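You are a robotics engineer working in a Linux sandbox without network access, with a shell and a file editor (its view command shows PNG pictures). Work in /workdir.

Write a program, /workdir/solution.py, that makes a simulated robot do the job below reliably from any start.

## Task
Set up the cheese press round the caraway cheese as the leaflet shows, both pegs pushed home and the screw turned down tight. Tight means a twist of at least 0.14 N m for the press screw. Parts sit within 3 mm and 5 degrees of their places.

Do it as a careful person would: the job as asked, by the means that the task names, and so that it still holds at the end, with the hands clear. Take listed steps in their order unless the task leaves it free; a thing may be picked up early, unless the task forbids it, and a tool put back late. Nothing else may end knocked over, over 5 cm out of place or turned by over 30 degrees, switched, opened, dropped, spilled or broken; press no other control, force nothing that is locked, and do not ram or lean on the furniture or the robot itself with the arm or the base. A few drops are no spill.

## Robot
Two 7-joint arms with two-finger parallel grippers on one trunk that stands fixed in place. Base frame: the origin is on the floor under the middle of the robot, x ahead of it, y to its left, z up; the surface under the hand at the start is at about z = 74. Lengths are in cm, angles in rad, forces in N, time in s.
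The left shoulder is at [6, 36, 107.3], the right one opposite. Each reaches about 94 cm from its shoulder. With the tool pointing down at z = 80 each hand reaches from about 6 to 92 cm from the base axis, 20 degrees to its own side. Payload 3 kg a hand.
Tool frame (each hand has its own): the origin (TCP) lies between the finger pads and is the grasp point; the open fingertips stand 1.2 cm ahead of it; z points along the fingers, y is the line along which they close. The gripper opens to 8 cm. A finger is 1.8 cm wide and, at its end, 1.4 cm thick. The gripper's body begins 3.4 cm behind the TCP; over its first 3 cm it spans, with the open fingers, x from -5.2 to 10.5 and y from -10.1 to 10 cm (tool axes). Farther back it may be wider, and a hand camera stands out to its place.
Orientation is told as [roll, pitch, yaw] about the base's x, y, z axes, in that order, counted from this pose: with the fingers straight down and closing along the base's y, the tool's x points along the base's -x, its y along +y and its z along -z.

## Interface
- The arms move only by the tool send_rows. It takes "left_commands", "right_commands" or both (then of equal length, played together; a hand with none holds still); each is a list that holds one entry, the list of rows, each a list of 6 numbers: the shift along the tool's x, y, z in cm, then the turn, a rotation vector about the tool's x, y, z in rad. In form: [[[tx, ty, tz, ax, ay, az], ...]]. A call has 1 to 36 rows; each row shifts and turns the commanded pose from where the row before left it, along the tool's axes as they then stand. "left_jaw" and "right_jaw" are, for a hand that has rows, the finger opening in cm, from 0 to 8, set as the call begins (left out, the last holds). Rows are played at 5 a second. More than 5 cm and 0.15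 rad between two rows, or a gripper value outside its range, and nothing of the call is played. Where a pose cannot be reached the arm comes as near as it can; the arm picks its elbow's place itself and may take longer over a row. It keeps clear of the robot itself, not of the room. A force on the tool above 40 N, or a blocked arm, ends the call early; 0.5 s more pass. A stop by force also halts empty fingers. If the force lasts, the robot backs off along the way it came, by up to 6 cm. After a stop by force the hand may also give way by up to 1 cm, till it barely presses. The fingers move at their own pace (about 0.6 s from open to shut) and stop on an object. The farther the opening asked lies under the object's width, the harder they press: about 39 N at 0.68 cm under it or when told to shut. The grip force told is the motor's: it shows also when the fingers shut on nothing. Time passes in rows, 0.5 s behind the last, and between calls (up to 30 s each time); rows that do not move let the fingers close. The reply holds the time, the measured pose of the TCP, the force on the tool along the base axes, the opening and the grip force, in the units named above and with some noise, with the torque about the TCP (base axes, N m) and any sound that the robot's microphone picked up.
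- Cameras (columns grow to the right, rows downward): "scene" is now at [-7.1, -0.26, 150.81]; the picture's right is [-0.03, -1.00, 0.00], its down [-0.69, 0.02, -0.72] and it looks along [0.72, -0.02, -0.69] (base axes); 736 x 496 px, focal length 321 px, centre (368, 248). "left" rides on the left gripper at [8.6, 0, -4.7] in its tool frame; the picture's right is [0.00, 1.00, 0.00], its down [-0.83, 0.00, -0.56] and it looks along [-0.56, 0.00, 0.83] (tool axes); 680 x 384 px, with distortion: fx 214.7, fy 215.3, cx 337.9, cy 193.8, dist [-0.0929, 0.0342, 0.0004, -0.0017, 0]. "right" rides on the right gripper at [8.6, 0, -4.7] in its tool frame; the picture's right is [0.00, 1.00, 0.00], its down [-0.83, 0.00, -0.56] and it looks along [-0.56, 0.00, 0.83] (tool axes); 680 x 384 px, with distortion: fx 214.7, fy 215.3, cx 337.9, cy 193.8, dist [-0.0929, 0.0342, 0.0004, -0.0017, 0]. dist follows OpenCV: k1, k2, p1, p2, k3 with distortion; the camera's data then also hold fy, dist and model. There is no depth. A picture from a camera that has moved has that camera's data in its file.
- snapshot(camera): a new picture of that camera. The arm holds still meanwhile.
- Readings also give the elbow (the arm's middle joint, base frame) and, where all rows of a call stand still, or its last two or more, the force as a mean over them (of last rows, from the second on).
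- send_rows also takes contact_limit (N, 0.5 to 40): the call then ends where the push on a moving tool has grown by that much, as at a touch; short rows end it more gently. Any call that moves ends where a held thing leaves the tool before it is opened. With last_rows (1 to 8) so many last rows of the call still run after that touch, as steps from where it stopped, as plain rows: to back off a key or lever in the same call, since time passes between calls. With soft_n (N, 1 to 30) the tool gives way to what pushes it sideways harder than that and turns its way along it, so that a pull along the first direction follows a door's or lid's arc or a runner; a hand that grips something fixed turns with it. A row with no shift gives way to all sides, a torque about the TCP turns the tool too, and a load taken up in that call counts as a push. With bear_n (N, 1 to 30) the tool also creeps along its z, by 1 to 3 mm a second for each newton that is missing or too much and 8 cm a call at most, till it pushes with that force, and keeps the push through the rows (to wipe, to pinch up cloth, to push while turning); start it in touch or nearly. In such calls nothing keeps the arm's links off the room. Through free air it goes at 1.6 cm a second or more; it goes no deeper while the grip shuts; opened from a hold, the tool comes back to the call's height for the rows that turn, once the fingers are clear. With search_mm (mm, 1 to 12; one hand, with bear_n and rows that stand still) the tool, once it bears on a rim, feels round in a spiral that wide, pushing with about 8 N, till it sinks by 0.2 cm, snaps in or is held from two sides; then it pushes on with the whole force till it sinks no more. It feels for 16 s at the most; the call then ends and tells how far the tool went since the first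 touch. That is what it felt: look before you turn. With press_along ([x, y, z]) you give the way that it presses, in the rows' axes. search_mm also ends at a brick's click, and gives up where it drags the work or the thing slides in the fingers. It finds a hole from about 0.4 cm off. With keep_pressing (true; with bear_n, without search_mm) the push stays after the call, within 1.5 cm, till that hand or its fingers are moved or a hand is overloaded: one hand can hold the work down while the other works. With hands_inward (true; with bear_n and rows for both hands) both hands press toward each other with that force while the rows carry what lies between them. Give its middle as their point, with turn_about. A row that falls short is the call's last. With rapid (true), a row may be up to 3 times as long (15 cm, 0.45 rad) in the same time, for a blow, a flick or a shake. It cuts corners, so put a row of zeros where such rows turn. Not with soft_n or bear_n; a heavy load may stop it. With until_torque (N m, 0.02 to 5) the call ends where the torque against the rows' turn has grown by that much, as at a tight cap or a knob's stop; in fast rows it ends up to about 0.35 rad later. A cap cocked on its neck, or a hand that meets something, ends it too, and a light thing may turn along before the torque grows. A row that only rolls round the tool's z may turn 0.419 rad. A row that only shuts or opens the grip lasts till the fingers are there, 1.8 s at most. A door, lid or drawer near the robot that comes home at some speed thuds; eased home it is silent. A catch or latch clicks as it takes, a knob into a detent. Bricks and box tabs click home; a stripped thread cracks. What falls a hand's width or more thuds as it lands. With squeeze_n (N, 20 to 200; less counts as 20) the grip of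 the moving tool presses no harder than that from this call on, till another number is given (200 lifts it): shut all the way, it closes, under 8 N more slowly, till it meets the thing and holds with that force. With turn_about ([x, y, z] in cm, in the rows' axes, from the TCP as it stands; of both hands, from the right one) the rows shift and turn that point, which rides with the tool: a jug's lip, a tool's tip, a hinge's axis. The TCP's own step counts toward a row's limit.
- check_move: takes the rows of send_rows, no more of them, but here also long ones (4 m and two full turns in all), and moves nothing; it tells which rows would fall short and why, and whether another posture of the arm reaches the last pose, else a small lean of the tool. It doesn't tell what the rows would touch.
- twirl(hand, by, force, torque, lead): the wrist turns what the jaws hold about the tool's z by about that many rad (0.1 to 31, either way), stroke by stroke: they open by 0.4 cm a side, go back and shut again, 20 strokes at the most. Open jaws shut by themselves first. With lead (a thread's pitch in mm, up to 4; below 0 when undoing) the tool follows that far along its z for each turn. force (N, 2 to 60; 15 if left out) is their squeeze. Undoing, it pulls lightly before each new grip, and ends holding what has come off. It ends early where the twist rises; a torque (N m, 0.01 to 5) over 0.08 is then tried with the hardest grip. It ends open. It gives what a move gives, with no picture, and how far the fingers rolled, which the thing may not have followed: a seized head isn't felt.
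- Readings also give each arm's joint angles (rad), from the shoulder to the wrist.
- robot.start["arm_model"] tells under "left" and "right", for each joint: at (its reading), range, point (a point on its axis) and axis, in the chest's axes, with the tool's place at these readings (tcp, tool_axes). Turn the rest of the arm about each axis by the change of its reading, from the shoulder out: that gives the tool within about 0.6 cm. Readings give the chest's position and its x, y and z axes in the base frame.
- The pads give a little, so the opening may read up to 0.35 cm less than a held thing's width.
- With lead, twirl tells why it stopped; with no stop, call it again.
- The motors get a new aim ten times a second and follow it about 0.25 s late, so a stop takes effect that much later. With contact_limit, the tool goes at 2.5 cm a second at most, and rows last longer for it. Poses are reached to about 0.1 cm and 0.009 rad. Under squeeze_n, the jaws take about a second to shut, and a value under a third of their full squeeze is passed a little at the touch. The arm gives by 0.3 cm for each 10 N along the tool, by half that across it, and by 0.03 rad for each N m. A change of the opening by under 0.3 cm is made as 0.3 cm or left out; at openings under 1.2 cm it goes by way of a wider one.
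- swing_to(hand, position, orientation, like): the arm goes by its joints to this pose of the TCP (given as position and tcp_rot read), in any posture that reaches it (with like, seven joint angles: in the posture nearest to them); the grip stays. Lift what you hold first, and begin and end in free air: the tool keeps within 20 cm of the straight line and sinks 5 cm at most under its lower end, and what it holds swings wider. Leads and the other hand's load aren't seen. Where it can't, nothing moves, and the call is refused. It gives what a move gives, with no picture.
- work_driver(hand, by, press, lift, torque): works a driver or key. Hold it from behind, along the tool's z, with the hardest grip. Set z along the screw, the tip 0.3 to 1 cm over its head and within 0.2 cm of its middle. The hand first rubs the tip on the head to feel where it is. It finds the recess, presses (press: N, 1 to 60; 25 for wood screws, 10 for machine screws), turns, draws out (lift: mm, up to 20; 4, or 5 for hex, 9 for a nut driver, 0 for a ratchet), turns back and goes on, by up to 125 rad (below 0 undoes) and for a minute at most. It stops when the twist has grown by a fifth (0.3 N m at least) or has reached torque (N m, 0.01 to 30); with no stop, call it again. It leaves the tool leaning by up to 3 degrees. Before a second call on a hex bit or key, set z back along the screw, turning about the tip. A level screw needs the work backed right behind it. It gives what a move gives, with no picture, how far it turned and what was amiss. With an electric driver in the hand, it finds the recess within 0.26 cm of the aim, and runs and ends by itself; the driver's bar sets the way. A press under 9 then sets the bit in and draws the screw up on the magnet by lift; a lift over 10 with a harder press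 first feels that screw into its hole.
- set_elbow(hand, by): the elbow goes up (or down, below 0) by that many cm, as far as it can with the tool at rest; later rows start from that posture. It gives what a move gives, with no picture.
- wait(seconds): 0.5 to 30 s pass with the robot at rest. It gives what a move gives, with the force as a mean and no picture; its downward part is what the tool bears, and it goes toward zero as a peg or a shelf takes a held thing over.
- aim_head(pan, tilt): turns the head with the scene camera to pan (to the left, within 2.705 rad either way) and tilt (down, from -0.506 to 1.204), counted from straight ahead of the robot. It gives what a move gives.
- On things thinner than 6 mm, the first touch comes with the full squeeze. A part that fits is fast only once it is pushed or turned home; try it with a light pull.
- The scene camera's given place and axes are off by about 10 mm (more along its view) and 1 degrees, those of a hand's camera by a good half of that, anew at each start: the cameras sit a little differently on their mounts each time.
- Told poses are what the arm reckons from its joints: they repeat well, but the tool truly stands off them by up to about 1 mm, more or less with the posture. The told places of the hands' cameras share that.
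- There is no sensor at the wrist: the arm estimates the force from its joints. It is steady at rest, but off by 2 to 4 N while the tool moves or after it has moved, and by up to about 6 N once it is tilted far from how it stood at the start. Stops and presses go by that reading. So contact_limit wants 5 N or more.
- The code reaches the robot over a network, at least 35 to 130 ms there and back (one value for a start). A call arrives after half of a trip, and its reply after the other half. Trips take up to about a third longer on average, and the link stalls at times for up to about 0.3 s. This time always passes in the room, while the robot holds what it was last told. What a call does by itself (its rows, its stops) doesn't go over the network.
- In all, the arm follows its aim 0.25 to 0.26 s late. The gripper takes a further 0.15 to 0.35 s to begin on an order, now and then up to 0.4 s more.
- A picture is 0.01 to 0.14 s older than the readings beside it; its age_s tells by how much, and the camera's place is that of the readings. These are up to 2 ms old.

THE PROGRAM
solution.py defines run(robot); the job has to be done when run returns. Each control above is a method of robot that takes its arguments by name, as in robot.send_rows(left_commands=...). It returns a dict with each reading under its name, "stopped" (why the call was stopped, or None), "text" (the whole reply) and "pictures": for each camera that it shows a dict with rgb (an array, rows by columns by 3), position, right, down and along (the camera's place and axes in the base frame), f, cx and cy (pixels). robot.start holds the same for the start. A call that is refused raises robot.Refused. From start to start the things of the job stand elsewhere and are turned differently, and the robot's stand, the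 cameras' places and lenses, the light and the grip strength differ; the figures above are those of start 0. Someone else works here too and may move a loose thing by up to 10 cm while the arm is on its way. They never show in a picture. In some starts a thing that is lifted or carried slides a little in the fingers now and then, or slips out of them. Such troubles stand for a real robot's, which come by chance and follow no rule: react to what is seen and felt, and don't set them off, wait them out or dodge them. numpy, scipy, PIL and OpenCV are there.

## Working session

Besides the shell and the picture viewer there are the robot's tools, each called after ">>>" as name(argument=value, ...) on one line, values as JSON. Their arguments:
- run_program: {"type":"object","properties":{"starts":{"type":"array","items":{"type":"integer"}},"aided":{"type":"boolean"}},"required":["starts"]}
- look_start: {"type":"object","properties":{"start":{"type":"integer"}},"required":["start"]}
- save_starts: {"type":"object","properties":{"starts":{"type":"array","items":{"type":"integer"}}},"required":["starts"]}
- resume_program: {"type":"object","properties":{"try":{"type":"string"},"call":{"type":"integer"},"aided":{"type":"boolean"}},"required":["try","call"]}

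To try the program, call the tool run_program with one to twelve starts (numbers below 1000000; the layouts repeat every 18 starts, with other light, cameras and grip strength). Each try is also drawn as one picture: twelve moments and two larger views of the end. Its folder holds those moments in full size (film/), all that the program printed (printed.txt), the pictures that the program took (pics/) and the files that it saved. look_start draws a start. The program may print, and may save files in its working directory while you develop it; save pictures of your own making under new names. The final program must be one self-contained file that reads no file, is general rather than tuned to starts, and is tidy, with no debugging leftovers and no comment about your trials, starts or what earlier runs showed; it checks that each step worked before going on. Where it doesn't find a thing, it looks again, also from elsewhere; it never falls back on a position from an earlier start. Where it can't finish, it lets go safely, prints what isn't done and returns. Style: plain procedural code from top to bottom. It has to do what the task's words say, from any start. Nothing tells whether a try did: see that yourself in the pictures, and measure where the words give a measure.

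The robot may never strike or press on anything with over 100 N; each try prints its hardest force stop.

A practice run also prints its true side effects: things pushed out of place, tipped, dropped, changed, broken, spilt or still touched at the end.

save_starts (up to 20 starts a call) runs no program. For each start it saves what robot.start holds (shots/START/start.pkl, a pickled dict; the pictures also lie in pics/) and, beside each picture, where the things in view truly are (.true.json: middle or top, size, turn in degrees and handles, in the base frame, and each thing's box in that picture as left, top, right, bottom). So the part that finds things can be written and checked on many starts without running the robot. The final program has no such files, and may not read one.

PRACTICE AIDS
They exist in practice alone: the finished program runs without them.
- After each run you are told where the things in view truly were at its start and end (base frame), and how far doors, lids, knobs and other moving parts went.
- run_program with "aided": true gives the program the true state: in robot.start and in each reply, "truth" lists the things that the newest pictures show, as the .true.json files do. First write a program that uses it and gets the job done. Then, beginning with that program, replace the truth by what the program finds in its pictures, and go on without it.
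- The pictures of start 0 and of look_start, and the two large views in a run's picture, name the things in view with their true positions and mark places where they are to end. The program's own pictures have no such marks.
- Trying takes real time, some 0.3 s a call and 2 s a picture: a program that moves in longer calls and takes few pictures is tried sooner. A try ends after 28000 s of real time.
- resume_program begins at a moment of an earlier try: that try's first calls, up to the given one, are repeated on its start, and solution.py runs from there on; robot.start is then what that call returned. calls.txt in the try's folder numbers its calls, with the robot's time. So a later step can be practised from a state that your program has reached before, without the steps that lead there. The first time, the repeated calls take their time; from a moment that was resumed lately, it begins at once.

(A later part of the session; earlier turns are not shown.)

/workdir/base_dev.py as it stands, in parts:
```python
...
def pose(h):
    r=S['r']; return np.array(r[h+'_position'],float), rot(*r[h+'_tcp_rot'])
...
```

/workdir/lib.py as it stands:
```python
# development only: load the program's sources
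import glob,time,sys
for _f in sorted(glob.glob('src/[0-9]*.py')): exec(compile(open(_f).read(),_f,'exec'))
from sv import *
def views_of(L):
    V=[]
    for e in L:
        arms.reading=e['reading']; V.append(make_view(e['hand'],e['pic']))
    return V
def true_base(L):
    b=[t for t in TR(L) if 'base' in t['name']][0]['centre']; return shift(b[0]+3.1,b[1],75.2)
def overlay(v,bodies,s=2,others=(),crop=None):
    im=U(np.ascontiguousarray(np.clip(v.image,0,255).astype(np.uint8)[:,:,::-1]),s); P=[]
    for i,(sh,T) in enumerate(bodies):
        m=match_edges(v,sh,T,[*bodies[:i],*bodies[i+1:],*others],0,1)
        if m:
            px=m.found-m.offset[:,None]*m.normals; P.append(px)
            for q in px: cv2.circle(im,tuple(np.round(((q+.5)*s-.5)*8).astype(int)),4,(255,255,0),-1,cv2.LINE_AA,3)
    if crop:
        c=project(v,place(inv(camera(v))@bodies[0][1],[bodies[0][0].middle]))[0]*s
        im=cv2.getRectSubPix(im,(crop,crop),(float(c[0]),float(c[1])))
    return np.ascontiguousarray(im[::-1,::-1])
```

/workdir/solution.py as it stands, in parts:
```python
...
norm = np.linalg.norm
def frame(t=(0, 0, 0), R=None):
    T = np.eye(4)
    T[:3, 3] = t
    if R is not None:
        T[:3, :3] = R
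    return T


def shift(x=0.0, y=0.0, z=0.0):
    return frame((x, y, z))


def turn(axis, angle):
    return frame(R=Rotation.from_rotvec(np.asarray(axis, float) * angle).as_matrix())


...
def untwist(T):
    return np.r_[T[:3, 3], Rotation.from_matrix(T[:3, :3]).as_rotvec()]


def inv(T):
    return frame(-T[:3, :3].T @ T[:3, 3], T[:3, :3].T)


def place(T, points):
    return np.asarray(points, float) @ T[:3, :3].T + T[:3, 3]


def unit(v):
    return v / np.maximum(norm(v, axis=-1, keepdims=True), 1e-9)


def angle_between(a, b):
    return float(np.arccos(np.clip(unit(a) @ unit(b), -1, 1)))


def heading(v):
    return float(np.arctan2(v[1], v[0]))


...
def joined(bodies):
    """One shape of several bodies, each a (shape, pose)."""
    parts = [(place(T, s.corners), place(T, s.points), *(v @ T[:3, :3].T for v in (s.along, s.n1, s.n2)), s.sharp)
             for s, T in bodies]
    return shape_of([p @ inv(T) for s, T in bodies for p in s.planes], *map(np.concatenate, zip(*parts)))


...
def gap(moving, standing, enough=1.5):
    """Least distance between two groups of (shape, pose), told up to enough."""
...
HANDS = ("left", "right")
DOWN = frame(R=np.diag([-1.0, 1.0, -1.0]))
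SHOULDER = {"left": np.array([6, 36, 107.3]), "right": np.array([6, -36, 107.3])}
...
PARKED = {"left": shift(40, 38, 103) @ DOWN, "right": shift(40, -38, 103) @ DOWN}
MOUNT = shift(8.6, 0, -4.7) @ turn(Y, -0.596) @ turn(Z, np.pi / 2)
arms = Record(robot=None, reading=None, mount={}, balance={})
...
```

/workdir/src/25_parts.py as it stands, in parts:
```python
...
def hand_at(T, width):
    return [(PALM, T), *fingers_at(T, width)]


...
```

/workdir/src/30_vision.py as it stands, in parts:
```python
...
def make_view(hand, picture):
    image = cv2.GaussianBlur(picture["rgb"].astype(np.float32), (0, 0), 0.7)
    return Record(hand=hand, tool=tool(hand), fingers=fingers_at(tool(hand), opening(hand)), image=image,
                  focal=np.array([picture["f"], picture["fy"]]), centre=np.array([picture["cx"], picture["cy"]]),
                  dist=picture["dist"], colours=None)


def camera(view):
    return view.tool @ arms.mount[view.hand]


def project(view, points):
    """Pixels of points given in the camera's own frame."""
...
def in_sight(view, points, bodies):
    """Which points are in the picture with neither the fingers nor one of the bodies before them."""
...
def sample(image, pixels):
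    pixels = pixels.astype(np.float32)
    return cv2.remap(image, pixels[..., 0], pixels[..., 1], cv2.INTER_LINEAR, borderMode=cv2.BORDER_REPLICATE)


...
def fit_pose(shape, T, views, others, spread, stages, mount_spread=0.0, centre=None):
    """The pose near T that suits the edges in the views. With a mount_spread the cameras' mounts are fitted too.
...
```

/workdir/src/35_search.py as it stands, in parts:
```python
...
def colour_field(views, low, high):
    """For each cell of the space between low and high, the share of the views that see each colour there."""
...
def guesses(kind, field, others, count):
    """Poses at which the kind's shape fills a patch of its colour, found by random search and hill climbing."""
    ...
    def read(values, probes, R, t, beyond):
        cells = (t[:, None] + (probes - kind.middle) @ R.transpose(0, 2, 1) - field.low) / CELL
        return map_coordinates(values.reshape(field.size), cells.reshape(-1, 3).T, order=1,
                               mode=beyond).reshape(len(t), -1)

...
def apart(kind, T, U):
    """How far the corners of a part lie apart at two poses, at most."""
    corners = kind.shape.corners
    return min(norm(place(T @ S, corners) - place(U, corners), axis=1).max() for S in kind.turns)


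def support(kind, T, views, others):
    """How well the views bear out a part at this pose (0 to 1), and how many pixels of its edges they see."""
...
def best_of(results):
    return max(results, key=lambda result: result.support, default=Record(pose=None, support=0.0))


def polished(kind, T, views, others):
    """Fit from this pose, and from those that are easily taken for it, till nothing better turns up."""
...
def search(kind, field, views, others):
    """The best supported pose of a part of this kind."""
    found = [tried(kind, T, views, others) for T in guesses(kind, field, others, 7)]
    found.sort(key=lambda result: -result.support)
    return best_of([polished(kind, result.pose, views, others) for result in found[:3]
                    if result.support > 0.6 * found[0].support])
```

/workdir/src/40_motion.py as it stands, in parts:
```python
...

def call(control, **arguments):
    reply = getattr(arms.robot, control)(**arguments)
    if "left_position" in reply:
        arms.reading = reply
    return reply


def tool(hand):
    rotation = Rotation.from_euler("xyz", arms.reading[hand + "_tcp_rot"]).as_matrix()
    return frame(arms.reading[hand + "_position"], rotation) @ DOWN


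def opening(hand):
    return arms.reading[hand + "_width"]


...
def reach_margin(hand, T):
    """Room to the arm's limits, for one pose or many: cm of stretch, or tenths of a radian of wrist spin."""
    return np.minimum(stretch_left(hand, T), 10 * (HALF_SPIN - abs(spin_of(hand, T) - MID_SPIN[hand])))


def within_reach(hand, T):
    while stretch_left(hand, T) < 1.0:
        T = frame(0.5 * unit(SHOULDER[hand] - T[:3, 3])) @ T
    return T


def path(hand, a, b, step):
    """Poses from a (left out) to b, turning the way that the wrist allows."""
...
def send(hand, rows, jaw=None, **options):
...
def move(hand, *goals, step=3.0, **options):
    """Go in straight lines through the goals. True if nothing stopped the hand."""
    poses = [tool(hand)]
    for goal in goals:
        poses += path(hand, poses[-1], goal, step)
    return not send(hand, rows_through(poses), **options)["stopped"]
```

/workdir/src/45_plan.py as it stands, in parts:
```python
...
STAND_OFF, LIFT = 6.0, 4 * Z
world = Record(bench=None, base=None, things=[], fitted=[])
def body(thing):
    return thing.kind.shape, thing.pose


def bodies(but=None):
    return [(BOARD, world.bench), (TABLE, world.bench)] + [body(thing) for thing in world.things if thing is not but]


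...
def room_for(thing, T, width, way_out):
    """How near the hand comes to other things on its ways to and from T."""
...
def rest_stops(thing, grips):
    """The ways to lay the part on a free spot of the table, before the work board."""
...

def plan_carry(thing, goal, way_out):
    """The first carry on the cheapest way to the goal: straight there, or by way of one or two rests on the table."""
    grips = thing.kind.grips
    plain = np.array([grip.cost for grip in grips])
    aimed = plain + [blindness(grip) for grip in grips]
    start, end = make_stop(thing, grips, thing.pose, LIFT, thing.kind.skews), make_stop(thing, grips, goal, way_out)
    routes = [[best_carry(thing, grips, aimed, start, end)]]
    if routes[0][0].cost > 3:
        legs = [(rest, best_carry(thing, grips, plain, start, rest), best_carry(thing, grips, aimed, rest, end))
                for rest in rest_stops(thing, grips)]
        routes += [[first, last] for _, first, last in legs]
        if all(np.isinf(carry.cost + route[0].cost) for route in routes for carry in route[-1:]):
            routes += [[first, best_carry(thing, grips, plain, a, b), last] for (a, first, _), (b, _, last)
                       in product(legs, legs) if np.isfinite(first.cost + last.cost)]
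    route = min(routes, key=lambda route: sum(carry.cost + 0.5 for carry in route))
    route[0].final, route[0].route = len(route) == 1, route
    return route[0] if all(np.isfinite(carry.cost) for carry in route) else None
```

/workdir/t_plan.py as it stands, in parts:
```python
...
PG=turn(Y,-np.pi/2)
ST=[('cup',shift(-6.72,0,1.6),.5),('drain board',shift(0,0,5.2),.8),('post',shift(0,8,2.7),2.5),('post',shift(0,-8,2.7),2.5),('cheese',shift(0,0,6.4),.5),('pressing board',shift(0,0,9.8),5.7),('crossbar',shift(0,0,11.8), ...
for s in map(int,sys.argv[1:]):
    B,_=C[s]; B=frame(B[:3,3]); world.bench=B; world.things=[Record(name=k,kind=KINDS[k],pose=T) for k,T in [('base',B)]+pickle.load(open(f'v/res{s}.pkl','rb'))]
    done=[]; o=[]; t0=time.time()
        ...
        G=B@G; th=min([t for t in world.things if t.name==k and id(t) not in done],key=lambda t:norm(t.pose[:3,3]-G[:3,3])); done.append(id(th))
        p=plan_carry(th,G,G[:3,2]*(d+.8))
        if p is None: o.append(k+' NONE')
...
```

```bash
cd /workdir && python - <<'EOF'
def sub(f,a,b):
    s=open(f).read(); assert a in s,(f,a); open(f,'w').write(s.replace(a,b,1))
f='src/45_plan.py'
sub(f,'''    return [(BOARD, world.bench), (TABLE, world.bench)] + [body(thing) for thing in world.things if thing is not but]''','''    known = [body(thing) for thing in world.things if thing is not but and thing.pose is not None]
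    return [(BOARD, world.bench), (TABLE, world.bench), *known]''')
sub(f,'def plan_carry(thing, goal, way_out):','def plan_carry(thing, way_up, goal, way_out):')
sub(f,'thing.pose, LIFT, thing.kind.skews','thing.pose, way_up, thing.kind.skews')
sub(f,"    plain = np.array([grip.cost for grip in grips])\n","    plain = np.array([grip.cost + sum(np.exp(-norm(grip.pose - T)) for T in thing.failed) for grip in grips])\n")
sub('t_plan.py','plan_carry(th,G,','plan_carry(th,LIFT,G,')
sub('t_plan.py','pose=T) for','pose=T,failed=[]) for')
f='src/40_motion.py'
sub(f,'''

def call(control''','''

class Mishap(Exception):
    """Something went otherwise than planned."""


def call(control''')
s=open(f).read()
s+='''

def go(hand, *goals, **options):
    if not move(hand, *goals, **options):
        raise Mishap(f"the {hand} hand was stopped: {arms.reading['stopped']}")
    if norm(tool(hand)[:3, 3] - goals[-1][:3, 3]) > 0.7:
        raise Mishap(f"the {hand} hand fell short")


def set_jaws(hand, width, **options):
    send(hand, [[0.0] * 6] * 2, width, **options)
'''
open(f,'w').write(s)
EOF
cat > src/50_look.py <<'EOF'


# ---------------------------------------------------------------- getting about and looking

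TABLE_TOP = 74.0
SURE = 0.5
ROUND = [(-1.1, 0.5), (0, 0.25), (1.1, 0.5), (0, 0.9)]


def travel(hand, goal, jaw=None, hold=None):
    """Go up, across and down to the goal, as low as clears everything. The other hand is parked first."""
    other = HANDS[hand == "left"]
    if goal is not PARKED[hand] and norm(tool(other) - PARKED[other]) > 1:
        travel(other, PARKED[other])
    start, width, standing = tool(hand), max(opening(hand), jaw or 0), bodies(hold and hold.thing)

    def clear(T):
        return gap(hand_at(T, width) + ([(hold.thing.kind.shape, T @ hold.pose)] if hold else []), standing) >= 1.5

    for height in np.arange(min(start[2, 3], goal[2, 3]), TABLE_TOP + 45, 1.5):
        up, over = (T if T[2, 3] >= height else within_reach(hand, shift(z=height - T[2, 3]) @ T) for T in (start, goal))
        if all(clear(T) for T in [up, over, *path(hand, up, over, 2.0)]):
            break
    if up is not start:
        go(hand, up, step=2.0)
    go(hand, over, jaw=jaw)
    if over is not goal:
        go(hand, goal, step=0.5, contact_limit=10)


def snapshot(hand):
    return make_view(hand, call("snapshot", camera=hand)["pictures"][hand])


def look(hand, target, ways, nearest=25):
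    """Pictures of a point. Each way is an angle round it, counted from the arm's side, and a lean from straight above."""
    views = []
    for round_by, lean in ways:
        aim = frame(target) @ turn(Z, heading(target - SHOULDER[hand]) + round_by) @ turn(Y, -lean) @ DOWN
        for back in range(nearest, 45, 2):
            T = within_reach(hand, aim @ turn(Z, np.pi / 2) @ shift(z=-back) @ inv(MOUNT))
            if reach_margin(hand, T) > 0 and gap(hand_at(T, 8), bodies(), 3) >= 3:
                travel(hand, T, jaw=8)
                views.append(snapshot(hand))
                break
    return views


def nearer_hand(point):
    return min(HANDS, key=lambda hand: norm(point - SHOULDER[hand]))


def find_base(views):
    """The base, standing on the work board with its low step toward the robot. Also fits the cameras' mounts."""
    kind, board_top = KINDS["base"], TABLE_TOP + 1.2
    field = colour_field(views, (35, -45, board_top - 0.7), (95, 45, board_top + 6.3))
    found = []
    for guess in guesses(kind, field, [(TABLE, shift(65, 0, board_top + 0.8))], 7):
        middle, yaw = place(guess, kind.middle), np.arctan(np.tan(heading(guess[:3, 0])))
        for x, y in ((0, 0), (2, 0), (-2, 0), (0, 2), (0, -2)):
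            arms.mount = {hand: MOUNT for hand in HANDS}
            T = shift(middle[0] + x, middle[1] + y, board_top) @ turn(Z, yaw) @ shift(*-kind.middle[:2])
            T = fit_pose(BASE, T, views, [(BOARD, T)], (2, 2, 0.5, 0.0005, 0.0005, 0.2),
                         [(14, 3), (8, 3), (3, 3), (0, 2), (0, 2)], mount_spread=0.6)
            found.append(Record(pose=T, mount=arms.mount, support=support(kind, T, views, [(BOARD, T)])[0]))
            if found[-1].support < 0.2 or found[-1].support > 0.75:
                break
    best = best_of(found)
    if best.support < 0.3:
        return False
    arms.mount, world.bench, world.base.pose = best.mount, best.pose, best.pose
    return True


def balance_colours(views):
    for hand in HANDS:
        wood = place(world.base.pose, KINDS["base"].core)
        seen = [sample(view.image, project(view, place(inv(camera(view)), wood))[None])[0][in_sight(view, wood, [])]
                for view in views if view.hand == hand]
        arms.balance[hand] = BASE_COLOUR / np.median(np.vstack(seen), axis=0)
    for view in views:
        view.colours = None


def survey():
    """Find the base from afar, look all over the work board with both hands, and find the parts in those pictures."""
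    views, sides = [], {"left": 1, "right": -1}
    for hand in HANDS:
        go(hand, shift(z=3) @ tool(hand), PARKED[hand], jaw=8)
    for x, y in ((45, 12), (55, 22), (35, 4)):
        for hand in HANDS:
            go(hand, shift(x, y * sides[hand], TABLE_TOP + 30) @ DOWN)
            views.append(snapshot(hand))
            go(hand, PARKED[hand])
        if find_base(views):
            break
    else:
        raise Mishap("the base of the press is not to be seen")
    for hand in HANDS:
        views += look(hand, place(world.bench, (-2, 0, 3)), ROUND[::-1])
        views += look(hand, place(world.bench, (1, 24 * sides[hand], 3)), ROUND[:3], 27)
    if not find_base([view for view in views if norm(camera(view)[1, 3] - world.bench[1, 3]) < 20]):
        raise Mishap("the base of the press is not where it seemed to be")
    balance_colours(views)
    low = world.bench[:3, 3] + (-35, -52, -1.2)
    field, strip = colour_field(views, low, low + (57, 104, 16)), colour_field(views, low, low + (65, 104, 1.2))
    for thing in world.things[1:]:
        result = search(thing.kind, strip if thing.name == "leaflet" else field, views, bodies())
        thing.pose, thing.sure = result.pose, result.support > SURE


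def find(thing):
    """Look for a part anew: round the place where it was last, and then all over the table."""
    places = [place(world.bench, (x, y, 2)) for x in (-20, 4) for y in (-30, 0, 30)]
    if thing.pose is not None:
        last = place(thing.pose, thing.kind.middle)
        places = [last, *sorted(places, key=lambda point: norm(point - last))]
    others = bodies(thing)
    for point in places:
        views = look(nearer_hand(point), point, ROUND)
        field = colour_field(views, (*point[:2] - 20, world.bench[2, 3] - 1.2), (*point[:2] + 20, world.bench[2, 3] + 19))
        found = [search(thing.kind, field, views, others)]
        if thing.pose is not None:
            found.append(polished(thing.kind, thing.pose, views, others))
        best = best_of(found)
        if best.support > 0.3 and norm(place(best.pose, thing.kind.middle) - point) > 5:
            point = place(best.pose, thing.kind.middle)
            best = polished(thing.kind, best.pose, look(nearer_hand(point), point, ROUND), others)
        if best.support > 0.9 * SURE:
            thing.pose, thing.sure = best.pose, True
            return
    raise Mishap(f"the {thing.name} is not to be seen")


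def inspect(hand):
    """Look at the press from three sides and measure anew each part in it."""
    top = max(place(thing.pose, thing.kind.middle)[2] for thing in world.fitted)
    target = np.r_[world.base.pose[:2, 3], top] - X
    ahead = heading(world.base.pose[:3, 0]) - heading(target - SHOULDER[hand])
    views = look(hand, target, [(ahead + a, lean) for a, lean in ((-0.8, 0.7), (0, 1.0), (0.8, 0.7))], 19)
    for thing in world.fitted:
        others = bodies(thing)
        T = fit_pose(thing.kind.shape, thing.pose, views, others, 0.15 * thing.kind.spread, [(3, 3), (0, 3), (0, 2)])
        value, seen = support(thing.kind, T, views, others)
        if seen > 60:
            thing.pose, thing.sure = T, value > 0.7 * SURE
EOF
cat > src/60_handle.py <<'EOF'


# ---------------------------------------------------------------- handling a part

TOUCH = 6.0
HELD_SPREAD = (0.5, 0.05, 0.5, 0.015, 0.2, 0.015)
SLIDES = ([shift(x=a) for a in (-1, -0.4, 0.4, 1)] + [shift(z=a) for a in (-0.4, 0.4, 0.9)]
          + [turn(Y, a) for a in (-0.3, -0.12, 0.12, 0.3)])


def widest_opening(thing, T, width):
    """The opening about a part that leaves the fingers most room."""
    rooms = [min(room_for(thing, T, width + play, 0 * Z), 0.3) for play in PLAYS]
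    return width + next(play for play, room in zip(PLAYS, rooms) if room > max(rooms) - 0.03)


def confirm(thing, hand):
    """Measure the part from where the hand is, and make sure that it is still in its place."""
    views, others = [snapshot(hand)], bodies(thing)
    T = fit_pose(thing.kind.shape, thing.pose, views, others, 0.15 * thing.kind.spread, [(6, 3), (2, 3), (0, 2)])
    if support(thing.kind, T, views, others)[0] < 0.6 * SURE or apart(thing.kind, T, thing.pose) > 0.8:
        raise Mishap(f"the {thing.name} is not where it was")
    thing.pose = T


def pick(thing, carry):
    """Take the part as planned. The result tells how it is held."""
    hand, width = carry.hand, carry.grip.width
    travel(hand, thing.pose @ carry.take @ shift(z=-STAND_OFF), widest_opening(thing, thing.pose @ carry.take, width))
    confirm(thing, hand)
    T = thing.pose @ carry.take
    move(hand, T @ shift(z=-3.5), T, step=0.5, contact_limit=TOUCH)
    if norm(tool(hand)[:3, 3] - T[:3, 3]) > 0.35:
        raise Mishap(f"the fingers met something on their way to the {thing.name}")
    set_jaws(hand, 0, squeeze_n=20 if thing.kind.colour == WHITE else 200)
    if abs(opening(hand) - width + 0.1) > 0.5:
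        raise Mishap(f"the fingers did not close on the {thing.name}")
    return Record(hand=hand, thing=thing, pose=inv(carry.grip.pose), width=opening(hand))


def still_held(hold):
    return opening(hold.hand) > hold.width - 0.7


def measure_hold(hold):
    """See how the part lies in the fingers. The result is the picture."""
    view, kind, others = snapshot(hold.hand), hold.thing.kind, bodies(hold.thing)
    if not still_held(hold):
        raise Mishap(f"the {hold.thing.name} slipped out")

    def fitted(start):
        T = fit_pose(kind.shape, view.tool @ start, [view], others, HELD_SPREAD, [(6, 4), (2, 3), (0, 2)], centre=inv(start))
        return Record(pose=inv(view.tool) @ T, support=support(kind, T, [view], others)[0])

    best = fitted(hold.pose)
    while (other := best_of([fitted(slide @ best.pose) for slide in SLIDES])).support > best.support + 0.04:
        best = other
    if best.support < 0.5 * SURE:
        raise Mishap(f"the {hold.thing.name} can't be made out in the fingers")
    hold.pose = best.pose
    return view


def drift(view, hold):
    """The small step from where the press is thought to be to where this picture shows it."""
    others = [(BOARD, world.bench), (hold.thing.kind.shape, view.tool @ hold.pose)]
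    press = joined([body(thing) for thing in world.fitted if thing is not hold.thing])
    return fit_pose(press, SAME, [view], others, (0.08, 0.08, 0.08, 0.003, 0.003, 0.003), [(2, 3), (0, 2), (0, 2)])


def line_up(hold, goal, way_out):
    """Bring the part exactly before its goal. The result is the tool's pose with the part at the goal."""
    for _ in range(4):
        view = measure_hold(hold)
        T = drift(view, hold) @ goal @ inv(hold.pose)
        ends = hold.thing.kind.shape.corners
        error = norm(place(frame(way_out) @ T @ hold.pose, ends) - place(view.tool @ hold.pose, ends), axis=1).max()
        if error < 0.3:
            break
        go(hold.hand, frame(way_out) @ T, step=0.5, contact_limit=10)
    return T


def push(hand, T, axis, force=TOUCH):
    """Go along the axis to the pose and a little beyond, till the part bears. The result is how far it stays short."""
    short = (tool(hand) - T)[:3, 3] @ axis
    move(hand, frame((short - 0.2) * axis) @ T, frame(-0.25 * axis) @ T, step=0.25, contact_limit=force)
    return (tool(hand) - T)[:3, 3] @ axis


def insert(hold, goal, way_out):
    """Lower the held part into its seat, aiming anew and feeling for the hole where it catches."""
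    hand, axis = hold.hand, unit(way_out)
    travel(hand, frame(way_out) @ goal @ inv(hold.pose), hold=hold)
    for attempt in range(4):
        T = line_up(hold, goal, way_out)
        short = push(hand, T, axis)
        if short > 0.25 and attempt and still_held(hold):
            send(hand, [[0.0] * 6] * 3, bear_n=10, search_mm=3, press_along=(-axis @ T[:3, :3]).tolist())
            T = frame((T - tool(hand))[:3, 3] @ axis * axis) @ tool(hand)
            short = push(hand, T, axis, 10)
        if not still_held(hold):
            raise Mishap(f"the {hold.thing.name} slipped out")
        if short <= 0.25:
            return
        go(hand, frame(way_out - short * axis) @ tool(hand), step=0.5)
    raise Mishap(f"the {hold.thing.name} does not go in")


def release(hold):
    hand, thing = hold.hand, hold.thing
    thing.pose = tool(hand) @ hold.pose
    set_jaws(hand, widest_opening(thing, tool(hand), hold.width + 0.1))
    go(hand, tool(hand) @ shift(z=-STAND_OFF), step=0.5, contact_limit=10)
EOF
cat > src/70_job.py <<'EOF'


# ---------------------------------------------------------------- the job

PITCH, THREAD_START, THREAD_END = 0.2, 12.2, 11.0
POINTING_BACK = turn(Y, -np.pi / 2)
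HOLE, BORE = (0, 0, 11.38), (0, 0, 1.77)


def make_steps():
    """The leaflet's steps: the part, its seat in the base's frame, how deep it goes in, and the points that guide it."""
    def step(name, seat, depth, *guides):
        return Record(name=name, seat=seat, depth=depth, guides=guides, thing=None)

    left, right = (step("post", shift(0, y, 2.7), 2.5) for y in (8, -8))
    bar = step("crossbar", shift(z=11.8), 3.7, (left, HOLE), (right, HOLE))
    return [step("cup", shift(-6.73, 0, 1.56), 0.5), step("drain board", shift(z=5.2), 0.8), left, right,
            step("cheese", shift(z=6.4), 0.2), step("pressing board", shift(z=9.8), 5.7, (left, HOLE), (right, HOLE)), bar,
            step("peg", shift(2.6, 8, 14.08) @ POINTING_BACK, 4.4, (left, HOLE)),
            step("peg", shift(2.6, -8, 14.08) @ POINTING_BACK, 4.4, (right, HOLE)),
            step("screw", shift(z=THREAD_START) @ turn(Z, np.pi / 2), 1.4, (bar, BORE))]


def seat_of(step):
    """Where the step's part belongs, given how the parts that guide it stand."""
    base = world.base.pose
    if not step.guides:
        return base @ step.seat
    errors = np.array([place(inv(base) @ guide.thing.pose, point) - place(guide.seat, point) for guide, point in step.guides])
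    return base @ shift(*errors.mean(0)[:2]) @ turn(Z, (errors[-1, 0] - errors[0, 0]) / 16) @ step.seat


def misfit(step):
    """How the part lies off its seat: across the way in, along it, and in angle."""
    kind, T = step.thing.kind, inv(seat_of(step)) @ step.thing.pose
    offset = place(T, kind.shape.middle) - min((place(S, kind.shape.middle) for S in kind.turns),
                                               key=lambda p: norm(p - place(T, kind.shape.middle)))
    spin = 0 if kind.turns is ALL_ROUND else min(angle_between((T @ S)[:3, 0], X) for S in kind.turns)
    return norm(offset[:2]), offset[2], max(spin, angle_between(T[:3, 2], Z))


def seated(step):
    across, along, angle = misfit(step)
    if step.name == "screw":
        return across < 0.3 and along < 0.3 and angle_between(step.thing.pose[:3, 2], Z) < 0.15
    return across < 0.22 and abs(along) < 0.22 and angle < 0.07


def set_down(hold):
    """Lay a held part on the table."""
    thing, grip = hold.thing, Record(pose=inv(hold.pose), width=hold.width, outline=PALM.corners)
    stops = rest_stops(thing, [grip])
    h = HANDS.index(hold.hand)
    options = sorted(((stop.cost[h, 0, v], stop.tools[0, v]) for stop in stops for v in range(stop.cost.shape[2])),
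                     key=lambda option: option[0])
    for cost, T in options:
        if np.isfinite(cost) and room_for(thing, T, hold.width + PLAYS[-1], 2 * Z) > 0.05:
            travel(hold.hand, shift(z=2) @ T, hold=hold)
            break
    move(hold.hand, shift(z=-30) @ tool(hold.hand), step=0.3, contact_limit=TOUCH)
    release(hold)


def recover(thing):
    """After a mishap: put down what is held, and draw back."""
    hold, world.hold = world.hold, None
    if hold and still_held(hold):
        set_down(hold)
    elif hold:
        thing.pose = tool(hold.hand) @ hold.pose
    for hand in HANDS:
        if gap(hand_at(tool(hand), opening(hand)), bodies()) < 1.5:
            set_jaws(hand, max(opening(hand) + 0.6, 2))
            move(hand, tool(hand) @ shift(z=-4), step=0.5, contact_limit=10)
    thing.sure = False


def carry_once(step):
    """Take the step's part to its seat, or to a rest on the way there."""
    thing, seat = step.thing, seat_of(step)
    way_out = (step.depth + 0.7) * seat[:3, 2]
    across, along, angle = misfit(step)
    begun = across < 0.3 and angle < 0.15 and 0.15 < along < step.depth - 0.3
    carry = plan_carry(thing, 0 * Z if begun else LIFT, seat, way_out)
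    if carry is None:
        raise Mishap(f"there is no way to grip the {thing.name}")
    thing.failed.append(carry.grip.pose)
    world.hold = hold = pick(thing, carry)
    if begun:
        push(hold.hand, frame(-along * seat[:3, 2]) @ tool(hold.hand), seat[:3, 2], 10)
    else:
        go(hold.hand, frame(LIFT) @ tool(hold.hand), step=0.7)
        measure_hold(hold)
        insert(hold, carry.goal, carry.way_out)
    world.hold = None
    release(hold)
    thing.failed.pop()
    world.fitted = [other for other in world.fitted if other is not thing] + [thing] * carry.final
    if carry.final:
        inspect(hold.hand)
    else:
        thing.sure = False


def complete(step):
    """Do one step of the leaflet, unless it is done."""
    if step.thing is None:
        spare = [thing for thing in world.things if thing.name == step.name and not thing.used]
        step.thing = max(spare, key=lambda thing: -np.inf if thing.pose is None else thing.pose[1, 3])
        step.thing.used = True
    thing = step.thing
    for _ in range(9):
        try:
            if not thing.sure:
                find(thing)
            if seated(step):
                world.fitted = [other for other in world.fitted if other is not thing] + [thing]
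                return
            carry_once(step)
        except Mishap as mishap:
            print(f"{step.name}: {mishap}")
            recover(thing)
    raise Mishap(f"the {step.name} could not be fitted")


def run(robot):
    arms.robot, arms.reading = robot, robot.start
    arms.balance = {hand: 1.0 for hand in HANDS}
    arms.mount = {hand: MOUNT for hand in HANDS}
    world.things = [Record(name=name, kind=KINDS[name], pose=None, sure=False, used=False, failed=[])
                    for name in ("base", "leaflet", "pressing board", "crossbar", "drain board", "cheese",
                                 "post", "post", "cup", "screw", "peg", "peg")]
    world.base, world.fitted, world.hold = world.things[0], world.things[:1], None
    steps = make_steps()
    survey()
    for step in steps:
        complete(step)
    for hand in HANDS:
        travel(hand, PARKED[hand])
EOF
cat > dev_hooks.py <<'EOF'


# ======== development only ========
import pickle, time as _time, traceback as _tb
_LOG = open('log.txt', 'w'); _REC = []; _N = [0]; _TRUTH = {}
def dbg(*a): print(_N[0], f"{arms.reading['time_s']:.0f}s", *a, file=_LOG, flush=True)
def _r(v, n=2): return np.round(np.asarray(v, float), n).tolist()
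_call = call
def call(control, **a):
    r = _call(control, **a); _N[0] += 1
    e = {k: v for k, v in r.items() if k not in ('pictures', 'arm_model')}
    if control == 'snapshot':
        p = dict(r['pictures'][a['camera']]); p['png'] = cv2.imencode('.png', p.pop('rgb'))[1]; e['pic'] = p
        e['state'] = _state()
    _REC.append(dict(n=_N[0], control=control, args=a, reply=e))
    if r.get('stopped'): dbg('   stopped:', r['stopped'][:90])
    if 'sound' in r.get('text', '').lower() or 'thud' in r.get('text', ''): dbg('   text:', [l for l in r['text'].split('\n') if 'ound' in l or 'thud' in l])
    if control == 'snapshot':
        for t in r.get('truth') or []:
            if 'tilt' in t:
                old = _TRUTH.setdefault(t['name'], [])
                now = (*t['centre'], t['yaw'], t['tilt'])
                if not any(norm(np.subtract(now[:3], o[:3])) < 0.15 and abs(now[3] - o[3]) < 2 and abs(now[4] - o[4]) < 2 for o in old):
                    if len(old) >= (2 if 'peg' in t['name'] or 'post' in t['name'] else 1) and world.base.pose is not None:
                        dbg('   truth', t['name'], _r(np.subtract(now[:3], world.bench[:3, 3])), now[3:])
                    old.append(now)
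    return r
def _state():
    h = world.hold
    return dict(mount=dict(arms.mount), balance=dict(arms.balance), bench=world.bench, reading={k: v for k, v in arms.reading.items() if k not in ('pictures', 'arm_model')},
                things=[(t.name, t.pose, t.sure, t.used) for t in world.things], fitted=[i for i, t in enumerate(world.things) if any(t is f for f in world.fitted)],
                hold=h and dict(hand=h.hand, i=[t is h.thing for t in world.things].index(True), pose=h.pose, width=h.width))
def _wrap(name, after=None, before=None):
    f = globals()[name]
    def g(*a, **k):
        b = before(*a, **k) if before else None
        r = f(*a, **k)
        if after: after(r, b, *a, **k)
        return r
    globals()[name] = g
_S = [None]
_wrap('support', lambda r, b, *a: _S.__setitem__(0, r))
_wrap('survey', lambda r, b: dbg('survey', _r(world.bench[:3, 3]), [(t.name[:5], t.sure) for t in world.things[1:] if not t.sure]))
_wrap('find', lambda r, b, t: dbg('found', t.name, _r(place(inv(world.bench) @ t.pose, t.kind.middle)), _r(t.pose[:3, 2])))
_wrap('plan_carry', lambda r, b, t, *a: dbg('PLAN', t.name, r and [(c.hand, round(c.cost, 1), c.grip.width, round(float(np.degrees(np.arccos(-(c.goal @ c.grip.pose)[2, 2]))))) for c in r.route]))
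_wrap('confirm', lambda r, b, t, h: dbg(' confirm', _r(_S[0]), _r(untwist(inv(b @ frame(t.kind.middle)) @ t.pose @ frame(t.kind.middle)))), lambda t, h: t.pose)
_wrap('pick', lambda r, b, t, c: dbg(' picked', r.width, c.grip.width, _r(untwist(inv(t.pose @ c.take) @ tool(r.hand)))))
def _held(r, b, h):
    dbg(' held', _r(support(h.thing.kind, r.tool @ h.pose, [r], bodies(h.thing))), _r(untwist(h.pose @ inv(b))))
_wrap('measure_hold', _held, lambda h: h.pose)
_wrap('drift', lambda r, b, v, h: dbg(' drift', _r(place(r, (v.tool @ h.pose)[:3, 3]) - (v.tool @ h.pose)[:3, 3]), _r(untwist(r)[3:], 3)))
_wrap('push', lambda r, b, h, T, *a: dbg(' push short', round(r, 2), _r((tool(h) - T)[:3, 3]), _r(arms.reading[h + '_force'], 0)))
_STEPS = []
_wrap('make_steps', lambda r, b: _STEPS.extend(r))
_wrap('inspect', lambda r, b, h: dbg(' inspect', *[f"{s.name[:3]}{'' if s.thing.sure else '?'}{_r(misfit(s))}".replace(' ', '').replace('0.', '.') for s in _STEPS if s.thing and any(s.thing is f for f in world.fitted)]))
_wrap('recover', None, lambda t: dbg('RECOVER', _tb.format_exc().strip().split('\n')[-1]))
_run = run
def run(robot):
    t0 = _time.time()
    try: _run(robot)
    except BaseException: dbg(_tb.format_exc()); raise
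    finally:
        dbg('end', round(_time.time() - t0), 's real'); pickle.dump(_REC, open('rec.pkl', 'wb'))
EOF
cat > mk.sh <<'EOF'
#!/bin/bash
cd /workdir; if [ "$1" = final ]; then cat src/[0-9]*.py > solution.py; else cat src/[0-9]*.py dev_hooks.py > solution.py; fi; python -m py_compile solution.py && wc -l solution.py
EOF
chmod +x mk.sh; ./mk.sh; python -m pyflakes solution.py 2>/dev/null | head
```

```text
1212 solution.py
```

>>> run_program(starts=[12], aided=true)

```text
start 12: the program ran to its end; ended at 486 s after 247 calls; force stops 0; side effects: none; picture: runs/015_start12/film.png
truly, at the start (base frame, cm): whey cup middle [65.0, -28.0, 76.7], turned -90.0 degrees; drain board middle [56.4, 24.5, 76.6], turned -90.0 degrees; press post middle [73.0, -15.5, 81.7], turned -90.0 degrees; press post middle [73.0, -22.0, 81.7], turned -90.0 degrees; caraway cheese middle [65.0, -18.0, 76.9], turned -90.0 degrees; pressing board middle [73.5, 24.5, 76.6], turned -90.0 degrees; press crossbar middle [66.0, 24.5, 76.9], turned -90.0 degrees; press peg middle [55.5, -16.0, 76.8], turned -90.0 degrees; press peg middle [55.5, -23.0, 76.8], turned -90.0 degrees; press screw middle [73.0, -29.0, 77.8], turned 0.0 degrees; cheese press base middle [61.9, 1.0, 78.2], turned -90.0 degrees; dark work board middle [64.0, 1.0, 75.9], turned -90.0 degrees; cheese press leaflet middle [90.3, -9.1, 87.3], turned -92.0 degrees
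truly, at the end (base frame, cm): whey cup middle [58.2, 1.0, 78.3], turned -103.0 degrees; drain board middle [64.0, 1.1, 81.0], turned -90.0 degrees; press post middle [65.0, 9.0, 84.3], turned -90.0 degrees; press post middle [65.0, -7.0, 84.3], turned -91.0 degrees; caraway cheese middle [65.0, 1.0, 83.3], turned -90.0 degrees; pressing board middle [65.1, 1.0, 85.6], turned -90.0 degrees; press crossbar middle [65.1, 1.1, 87.9], turned -90.0 degrees; press peg middle [64.5, 9.0, 89.2], turned -95.0 degrees; press peg middle [64.6, -6.9, 89.2], turned -94.0 degrees; press screw middle [65.1, 1.1, 90.0], turned 90.0 degrees
peg: the left hand fell short
```

```bash
cd /workdir; cut -c1-210 runs/015_start12/log.txt
```

```text
37 57s survey [65.01, 0.95, 75.23] []
37 57s PLAN cup [('right', np.float64(0.5), 5.0, 0)]
39 89s  confirm [0.93, 280.22] [0.05, -0.0, 0.04, -0.0, -0.01, -0.0]
41 94s  picked 4.9 5.0 [-0.06, 0.0, 0.09, -0.0, 0.0, -0.0]
43 96s    truth whey cup [-0.01, -28.95, 5.47] (-90.0, 0)
43 96s  held [0.89, 350.39] [-0.0, 0.03, 0.01, -0.0, 0.02, -0.01]
47 103s    truth whey cup [-6.81, -0.05, 4.27] (-103.0, 1)
47 103s  held [0.87, 347.26] [0.0, -0.0, -0.0, 0.0, -0.0, -0.01]
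47 103s  drift [-0.01, 0.06, -0.03] [0.002, -0.003, 0.001]
48 106s    stopped: stopped in row 7 (right hand): the force on the tool changed by as much as was asked; the 
48 106s  push short 0.01 [0.04, 0.05, 0.01] [1.0, 0.0, 1.0]
52 112s    truth whey cup [-6.81, 0.05, 3.07] (-103.0, 0)
56 117s  inspect cup[.06,.1,.01]
56 117s PLAN drain board [('left', np.float64(0.8), 5.78, 0)]
59 125s  confirm [0.85, 770.92] [-0.01, -0.04, -0.04, 0.01, -0.01, 0.0]
61 130s  picked 5.75 5.78 [-0.05, 0.03, -0.02, -0.0, -0.0, -0.01]
63 132s    truth drain board [-8.61, 23.55, 5.37] (-90.0, 0)
63 132s  held [0.37, 543.27] [-0.01, 0.0, 0.02, 0.01, 0.01, 0.0]
67 137s    truth drain board [-1.01, 0.05, 7.17] (-90.0, 0)
67 137s  held [0.39, 545.89] [-0.0, -0.0, -0.03, 0.0, -0.01, 0.0]
67 137s  drift [-0.03, -0.09, 0.06] [-0.003, -0.001, 0.0]
68 140s  push short 0.03 [0.05, 0.03, 0.03] [2.0, 0.0, 3.0]
72 147s    truth drain board [-1.01, 0.05, 5.77] (-90.0, 0)
76 152s  inspect cup[.09,.15,.01] dra[.03,.04,.0]
76 152s PLAN post [('right', np.float64(0.7), 1.74, 10)]
79 161s  confirm [0.75, 448.88] [0.01, 0.03, 0.07, 0.0, 0.0, -0.01]
81 166s  picked 1.8 1.74 [0.03, -0.02, -0.05, -0.0, -0.0, 0.0]
83 167s    truth press post [7.89, -16.45, 10.47] (-91.0, 0)
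83 167s  held [0.8, 492.77] [-0.0, 0.03, 0.11, 0.0, 0.01, 0.0]
87 173s    truth press post [-0.01, 7.95, 12.27] (-90.0, 0)
87 173s  held [0.7, 492.5] [0.01, 0.01, -0.01, 0.0, -0.0, 0.01]
87 173s  drift [-0.02, 0.02, -0.11] [-0.003, -0.005, 0.0]
88 178s    stopped: stopped in row 15 (right hand): the force on the tool changed by as much as was asked; the
88 178s  push short 0.12 [0.09, -0.01, 0.12] [0.0, 1.0, -0.0]
92 184s    truth press post [0.09, 8.05, 9.07] (-90.0, 0)
96 188s  inspect cup[.09,.14,.01] dra[.05,.03,.01] pos[.09,.0,.02]
96 188s PLAN post [('right', np.float64(0.7), 1.74, 10)]
98 192s  confirm [0.68, 446.64] [-0.07, 0.01, 0.12, -0.01, -0.0, -0.01]
100 196s  picked 1.8 1.74 [0.05, 0.03, -0.02, -0.0, -0.0, 0.0]
102 198s    truth press post [7.99, -22.95, 10.57] (-93.0, 0)
102 198s  held [0.75, 480.11] [-0.09, 0.02, 0.09, 0.0, 0.0, 0.01]
106 203s    truth press post [-0.01, -7.95, 12.17] (-89.0, 0)
106 203s  held [0.72, 479.88] [-0.02, 0.01, 0.02, 0.0, 0.0, 0.0]
106 203s  drift [-0.01, -0.04, 0.04] [-0.001, -0.003, 0.0]
107 207s  push short 0.01 [-0.02, 0.07, 0.01] [0.0, 1.0, 4.0]
111 214s    truth press post [-0.01, -7.95, 9.07] (-90.0, 0)
115 218s  inspect cup[.1,.16,.01] dra[.05,.05,.01] pos[.12,-.0,.03] pos[.04,.04,.01]
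115 218s PLAN cheese [('right', np.float64(1.1), 4.3999999999999995, 10)]
118 224s  confirm [0.96, 353.01] [0.0, 0.04, -0.04, -0.01, 0.0, -0.0]
120 230s  picked 4.22 4.3999999999999995 [0.0, -0.0, 0.05, 0.0, -0.0, -0.0]
122 231s    truth caraway cheese [-0.11, -18.95, 5.67] (-90.0, 0)
122 231s  held [0.95, 328.06] [-0.02, 0.03, 0.19, -0.0, -0.06, -0.01]
126 241s    truth caraway cheese [-0.11, 0.05, 9.07] (-91.0, 3)
126 241s  held [0.88, 330.79] [-0.02, -0.0, 0.01, -0.0, -0.0, -0.0]
126 241s  drift [-0.01, 0.01, 0.01] [0.0, -0.004, -0.002]
127 243s  push short -0.05 [0.03, -0.04, -0.05] [0.0, 0.0, 0.0]
131 251s    truth caraway cheese [-0.01, 0.05, 8.07] (-90.0, 0)
135 256s  inspect cup[.1,.17,.0] dra[.04,.11,.01] pos[.05,.08,.01] pos[.04,.06,.01] che[.01,.09,.02]
135 256s PLAN pressing board [('left', np.float64(0.7), 5.78, 0)]
138 264s    truth half-litre mushroom jar [47.59, 7.15, 22.47] (1.0, 0)
138 264s  confirm [0.79, 907.83] [0.0, -0.09, 0.02, -0.0, -0.0, 0.0]
140 270s  picked 5.75 5.78 [0.09, -0.06, 0.03, -0.01, -0.0, 0.0]
142 272s    truth pressing board [8.39, 23.45, 5.47] (-90.0, 0)
142 272s  held [0.58, 562.29] [-0.09, -0.02, -0.02, 0.01, 0.0, 0.0]
146 278s    truth pressing board [-0.01, -0.05, 16.57] (-90.0, 0)
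146 278s  held [0.48, 562.62] [-0.0, -0.01, -0.01, -0.0, -0.0, 0.0]
146 278s  drift [0.0, 0.0, 0.0] [0.0, 0.0, 0.0]
147 285s    stopped: stopped in row 27 (left hand): the force on the tool changed by as much as was asked; the 
147 285s  push short 0.15 [0.11, -0.02, 0.15] [1.0, 1.0, 1.0]
151 291s    truth pressing board [0.09, 0.05, 10.37] (-90.0, 0)
155 295s  inspect cup[.13,.19,.02] dra[.27,.38,.07] pos[.08,.05,.01] pos[.08,.03,.01] che[.03,.05,.02] pre[.12,.02,.01]
155 295s PLAN crossbar [('left', np.float64(0.5), 3.58, 0)]
158 305s  confirm [0.89, 845.54] [0.03, 0.0, -0.05, -0.0, -0.01, -0.0]
160 311s  picked 3.6 3.58 [0.1, -0.03, -0.01, 0.0, 0.0, -0.0]
162 313s    truth press crossbar [0.99, 23.55, 5.67] (-90.0, 0)
162 313s  held [0.37, 501.6] [-0.04, -0.01, -0.04, -0.01, -0.01, -0.0]
166 319s    truth press crossbar [-0.01, 0.05, 17.07] (-90.0, 1)
166 319s  held [0.37, 506.84] [-0.06, -0.0, 0.02, 0.0, 0.0, 0.0]
166 319s  drift [0.04, -0.02, -0.01] [-0.0, -0.0, 0.0]
167 324s    stopped: stopped in row 19 (left hand): the force on the tool changed by as much as was asked; the 
167 324s  push short 0.07 [0.02, 0.0, 0.07] [-0.0, 2.0, 1.0]
171 330s    truth press crossbar [0.09, 0.15, 12.67] (-90.0, 0)
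175 335s  inspect cup[.13,.22,.02] dra[.28,.54,.08] pos[.1,.07,.02] pos[.03,.04,.02] che[.05,.11,.02] pre[.16,-.14,.07] cro[.09,.02,.01]
175 335s PLAN peg [('left', np.float64(0.9), 1.39, 0)]
176 340s RECOVER <run_path>.Mishap: the left hand fell short
185 355s found peg [-9.46, -16.88, 1.59] [-1.0, 0.01, -0.0]
185 355s PLAN peg [('left', np.float64(1.0), 1.39, 0)]
189 369s  confirm [0.9, 288.88] [0.04, -0.0, 0.1, -0.02, 0.0, -0.0]
191 374s  picked 1.26 1.39 [-0.01, -0.03, 0.06, -0.0, 0.0, -0.01]
193 376s    truth press peg [-9.51, -16.95, 5.57] (-92.0, 90)
193 376s  held [0.9, 342.44] [0.09, -0.0, -0.04, 0.0, 0.05, 0.02]
197 382s    truth press peg [-5.51, 8.05, 13.87] (-90.0, 88)
197 382s  held [0.86, 342.08] [-0.02, -0.01, 0.01, 0.0, -0.0, 0.0]
197 382s  drift [-0.07, 0.0, -0.04] [-0.001, -0.0, 0.003]
198 388s  push short -0.23 [0.23, 0.06, 0.04] [-0.0, 2.0, 1.0]
202 396s    truth press peg [-0.31, 8.15, 13.97] (-89.0, 90)
206 401s  inspect cup[.1,.19,.0] dra[.21,.49,.09] pos[.11,.08,.01] pos[.04,.1,.01] che[.03,.09,.02] pre[.2,-.21,.07] cro[.14,-.0,.01] peg[.07,-.11,.01]
206 401s PLAN peg [('right', np.float64(1.0), 1.39, 0)]
209 413s  confirm [0.92, 278.9] [-0.07, 0.05, -0.03, -0.02, -0.01, -0.0]
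211 418s  picked 1.26 1.39 [0.03, 0.0, 0.03, -0.0, -0.0, 0.0]
213 420s    truth press peg [-9.51, -23.95, 5.57] (-91.0, 90)
213 420s  held [0.82, 335.03] [0.07, 0.04, -0.0, -0.0, 0.05, -0.0]
217 425s    truth press peg [-5.61, -7.85, 13.77] (-90.0, 88)
217 425s  held [0.78, 334.42] [-0.03, 0.01, 0.02, -0.0, -0.01, -0.0]
217 425s  drift [-0.06, -0.0, 0.03] [-0.001, -0.009, 0.003]
218 431s  push short -0.16 [0.16, -0.05, 0.03] [-0.0, 1.0, 0.0]
222 442s    truth press peg [-0.51, -7.85, 13.97] (-90.0, 90)
226 446s  inspect cup[.11,.17,.0] dra[.2,.47,.16] pos[.19,.01,.02] pos[.1,.02,.01] che[.08,.12,.03] pre[.16,-.14,.07] cro[.06,.05,.01] peg[.14,-.14,.01] peg[.11,-.01,.01]
226 446s PLAN screw [('right', np.float64(0.7), 1.4, 0)]
228 451s  confirm [0.78, 241.08] [0.05, 0.02, 0.11, 0.03, 0.0, -0.0]
230 456s  picked 1.33 1.4 [-0.06, -0.01, 0.06, 0.0, 0.0, -0.0]
232 458s    truth press screw [7.89, -29.95, 6.57] (0.0, 0)
232 458s  held [0.79, 196.6] [0.08, 0.03, -0.01, -0.0, -0.0, 0.0]
236 465s    truth press screw [-0.01, 0.15, 16.77] (90.0, 1)
236 465s  held [0.45, 207.39] [0.01, -0.0, -0.0, -0.01, -0.0, -0.0]
236 465s  drift [0.0, -0.03, 0.06] [0.001, -0.001, 0.001]
237 468s  push short -0.11 [0.02, 0.03, -0.11] [-0.0, 1.0, 1.0]
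241 477s    truth press peg [-0.51, 8.05, 13.97] (-95.0, 90)
241 477s    truth press peg [-0.41, -7.85, 13.97] (-94.0, 90)
241 477s    truth press screw [0.09, 0.15, 14.77] (90.0, 0)
245 481s  inspect cup[.11,.19,.0] dra[.14,.47,.24] pos[.21,.02,.03] pos[.07,.02,.01] che[.08,.17,.03] pre[.15,-.12,.07] cro[.12,.05,.0] peg[.12,-.01,.08] peg[.13,-.05,.06] scr[.06,-.09,.01]
247 486s end 695 s real
```

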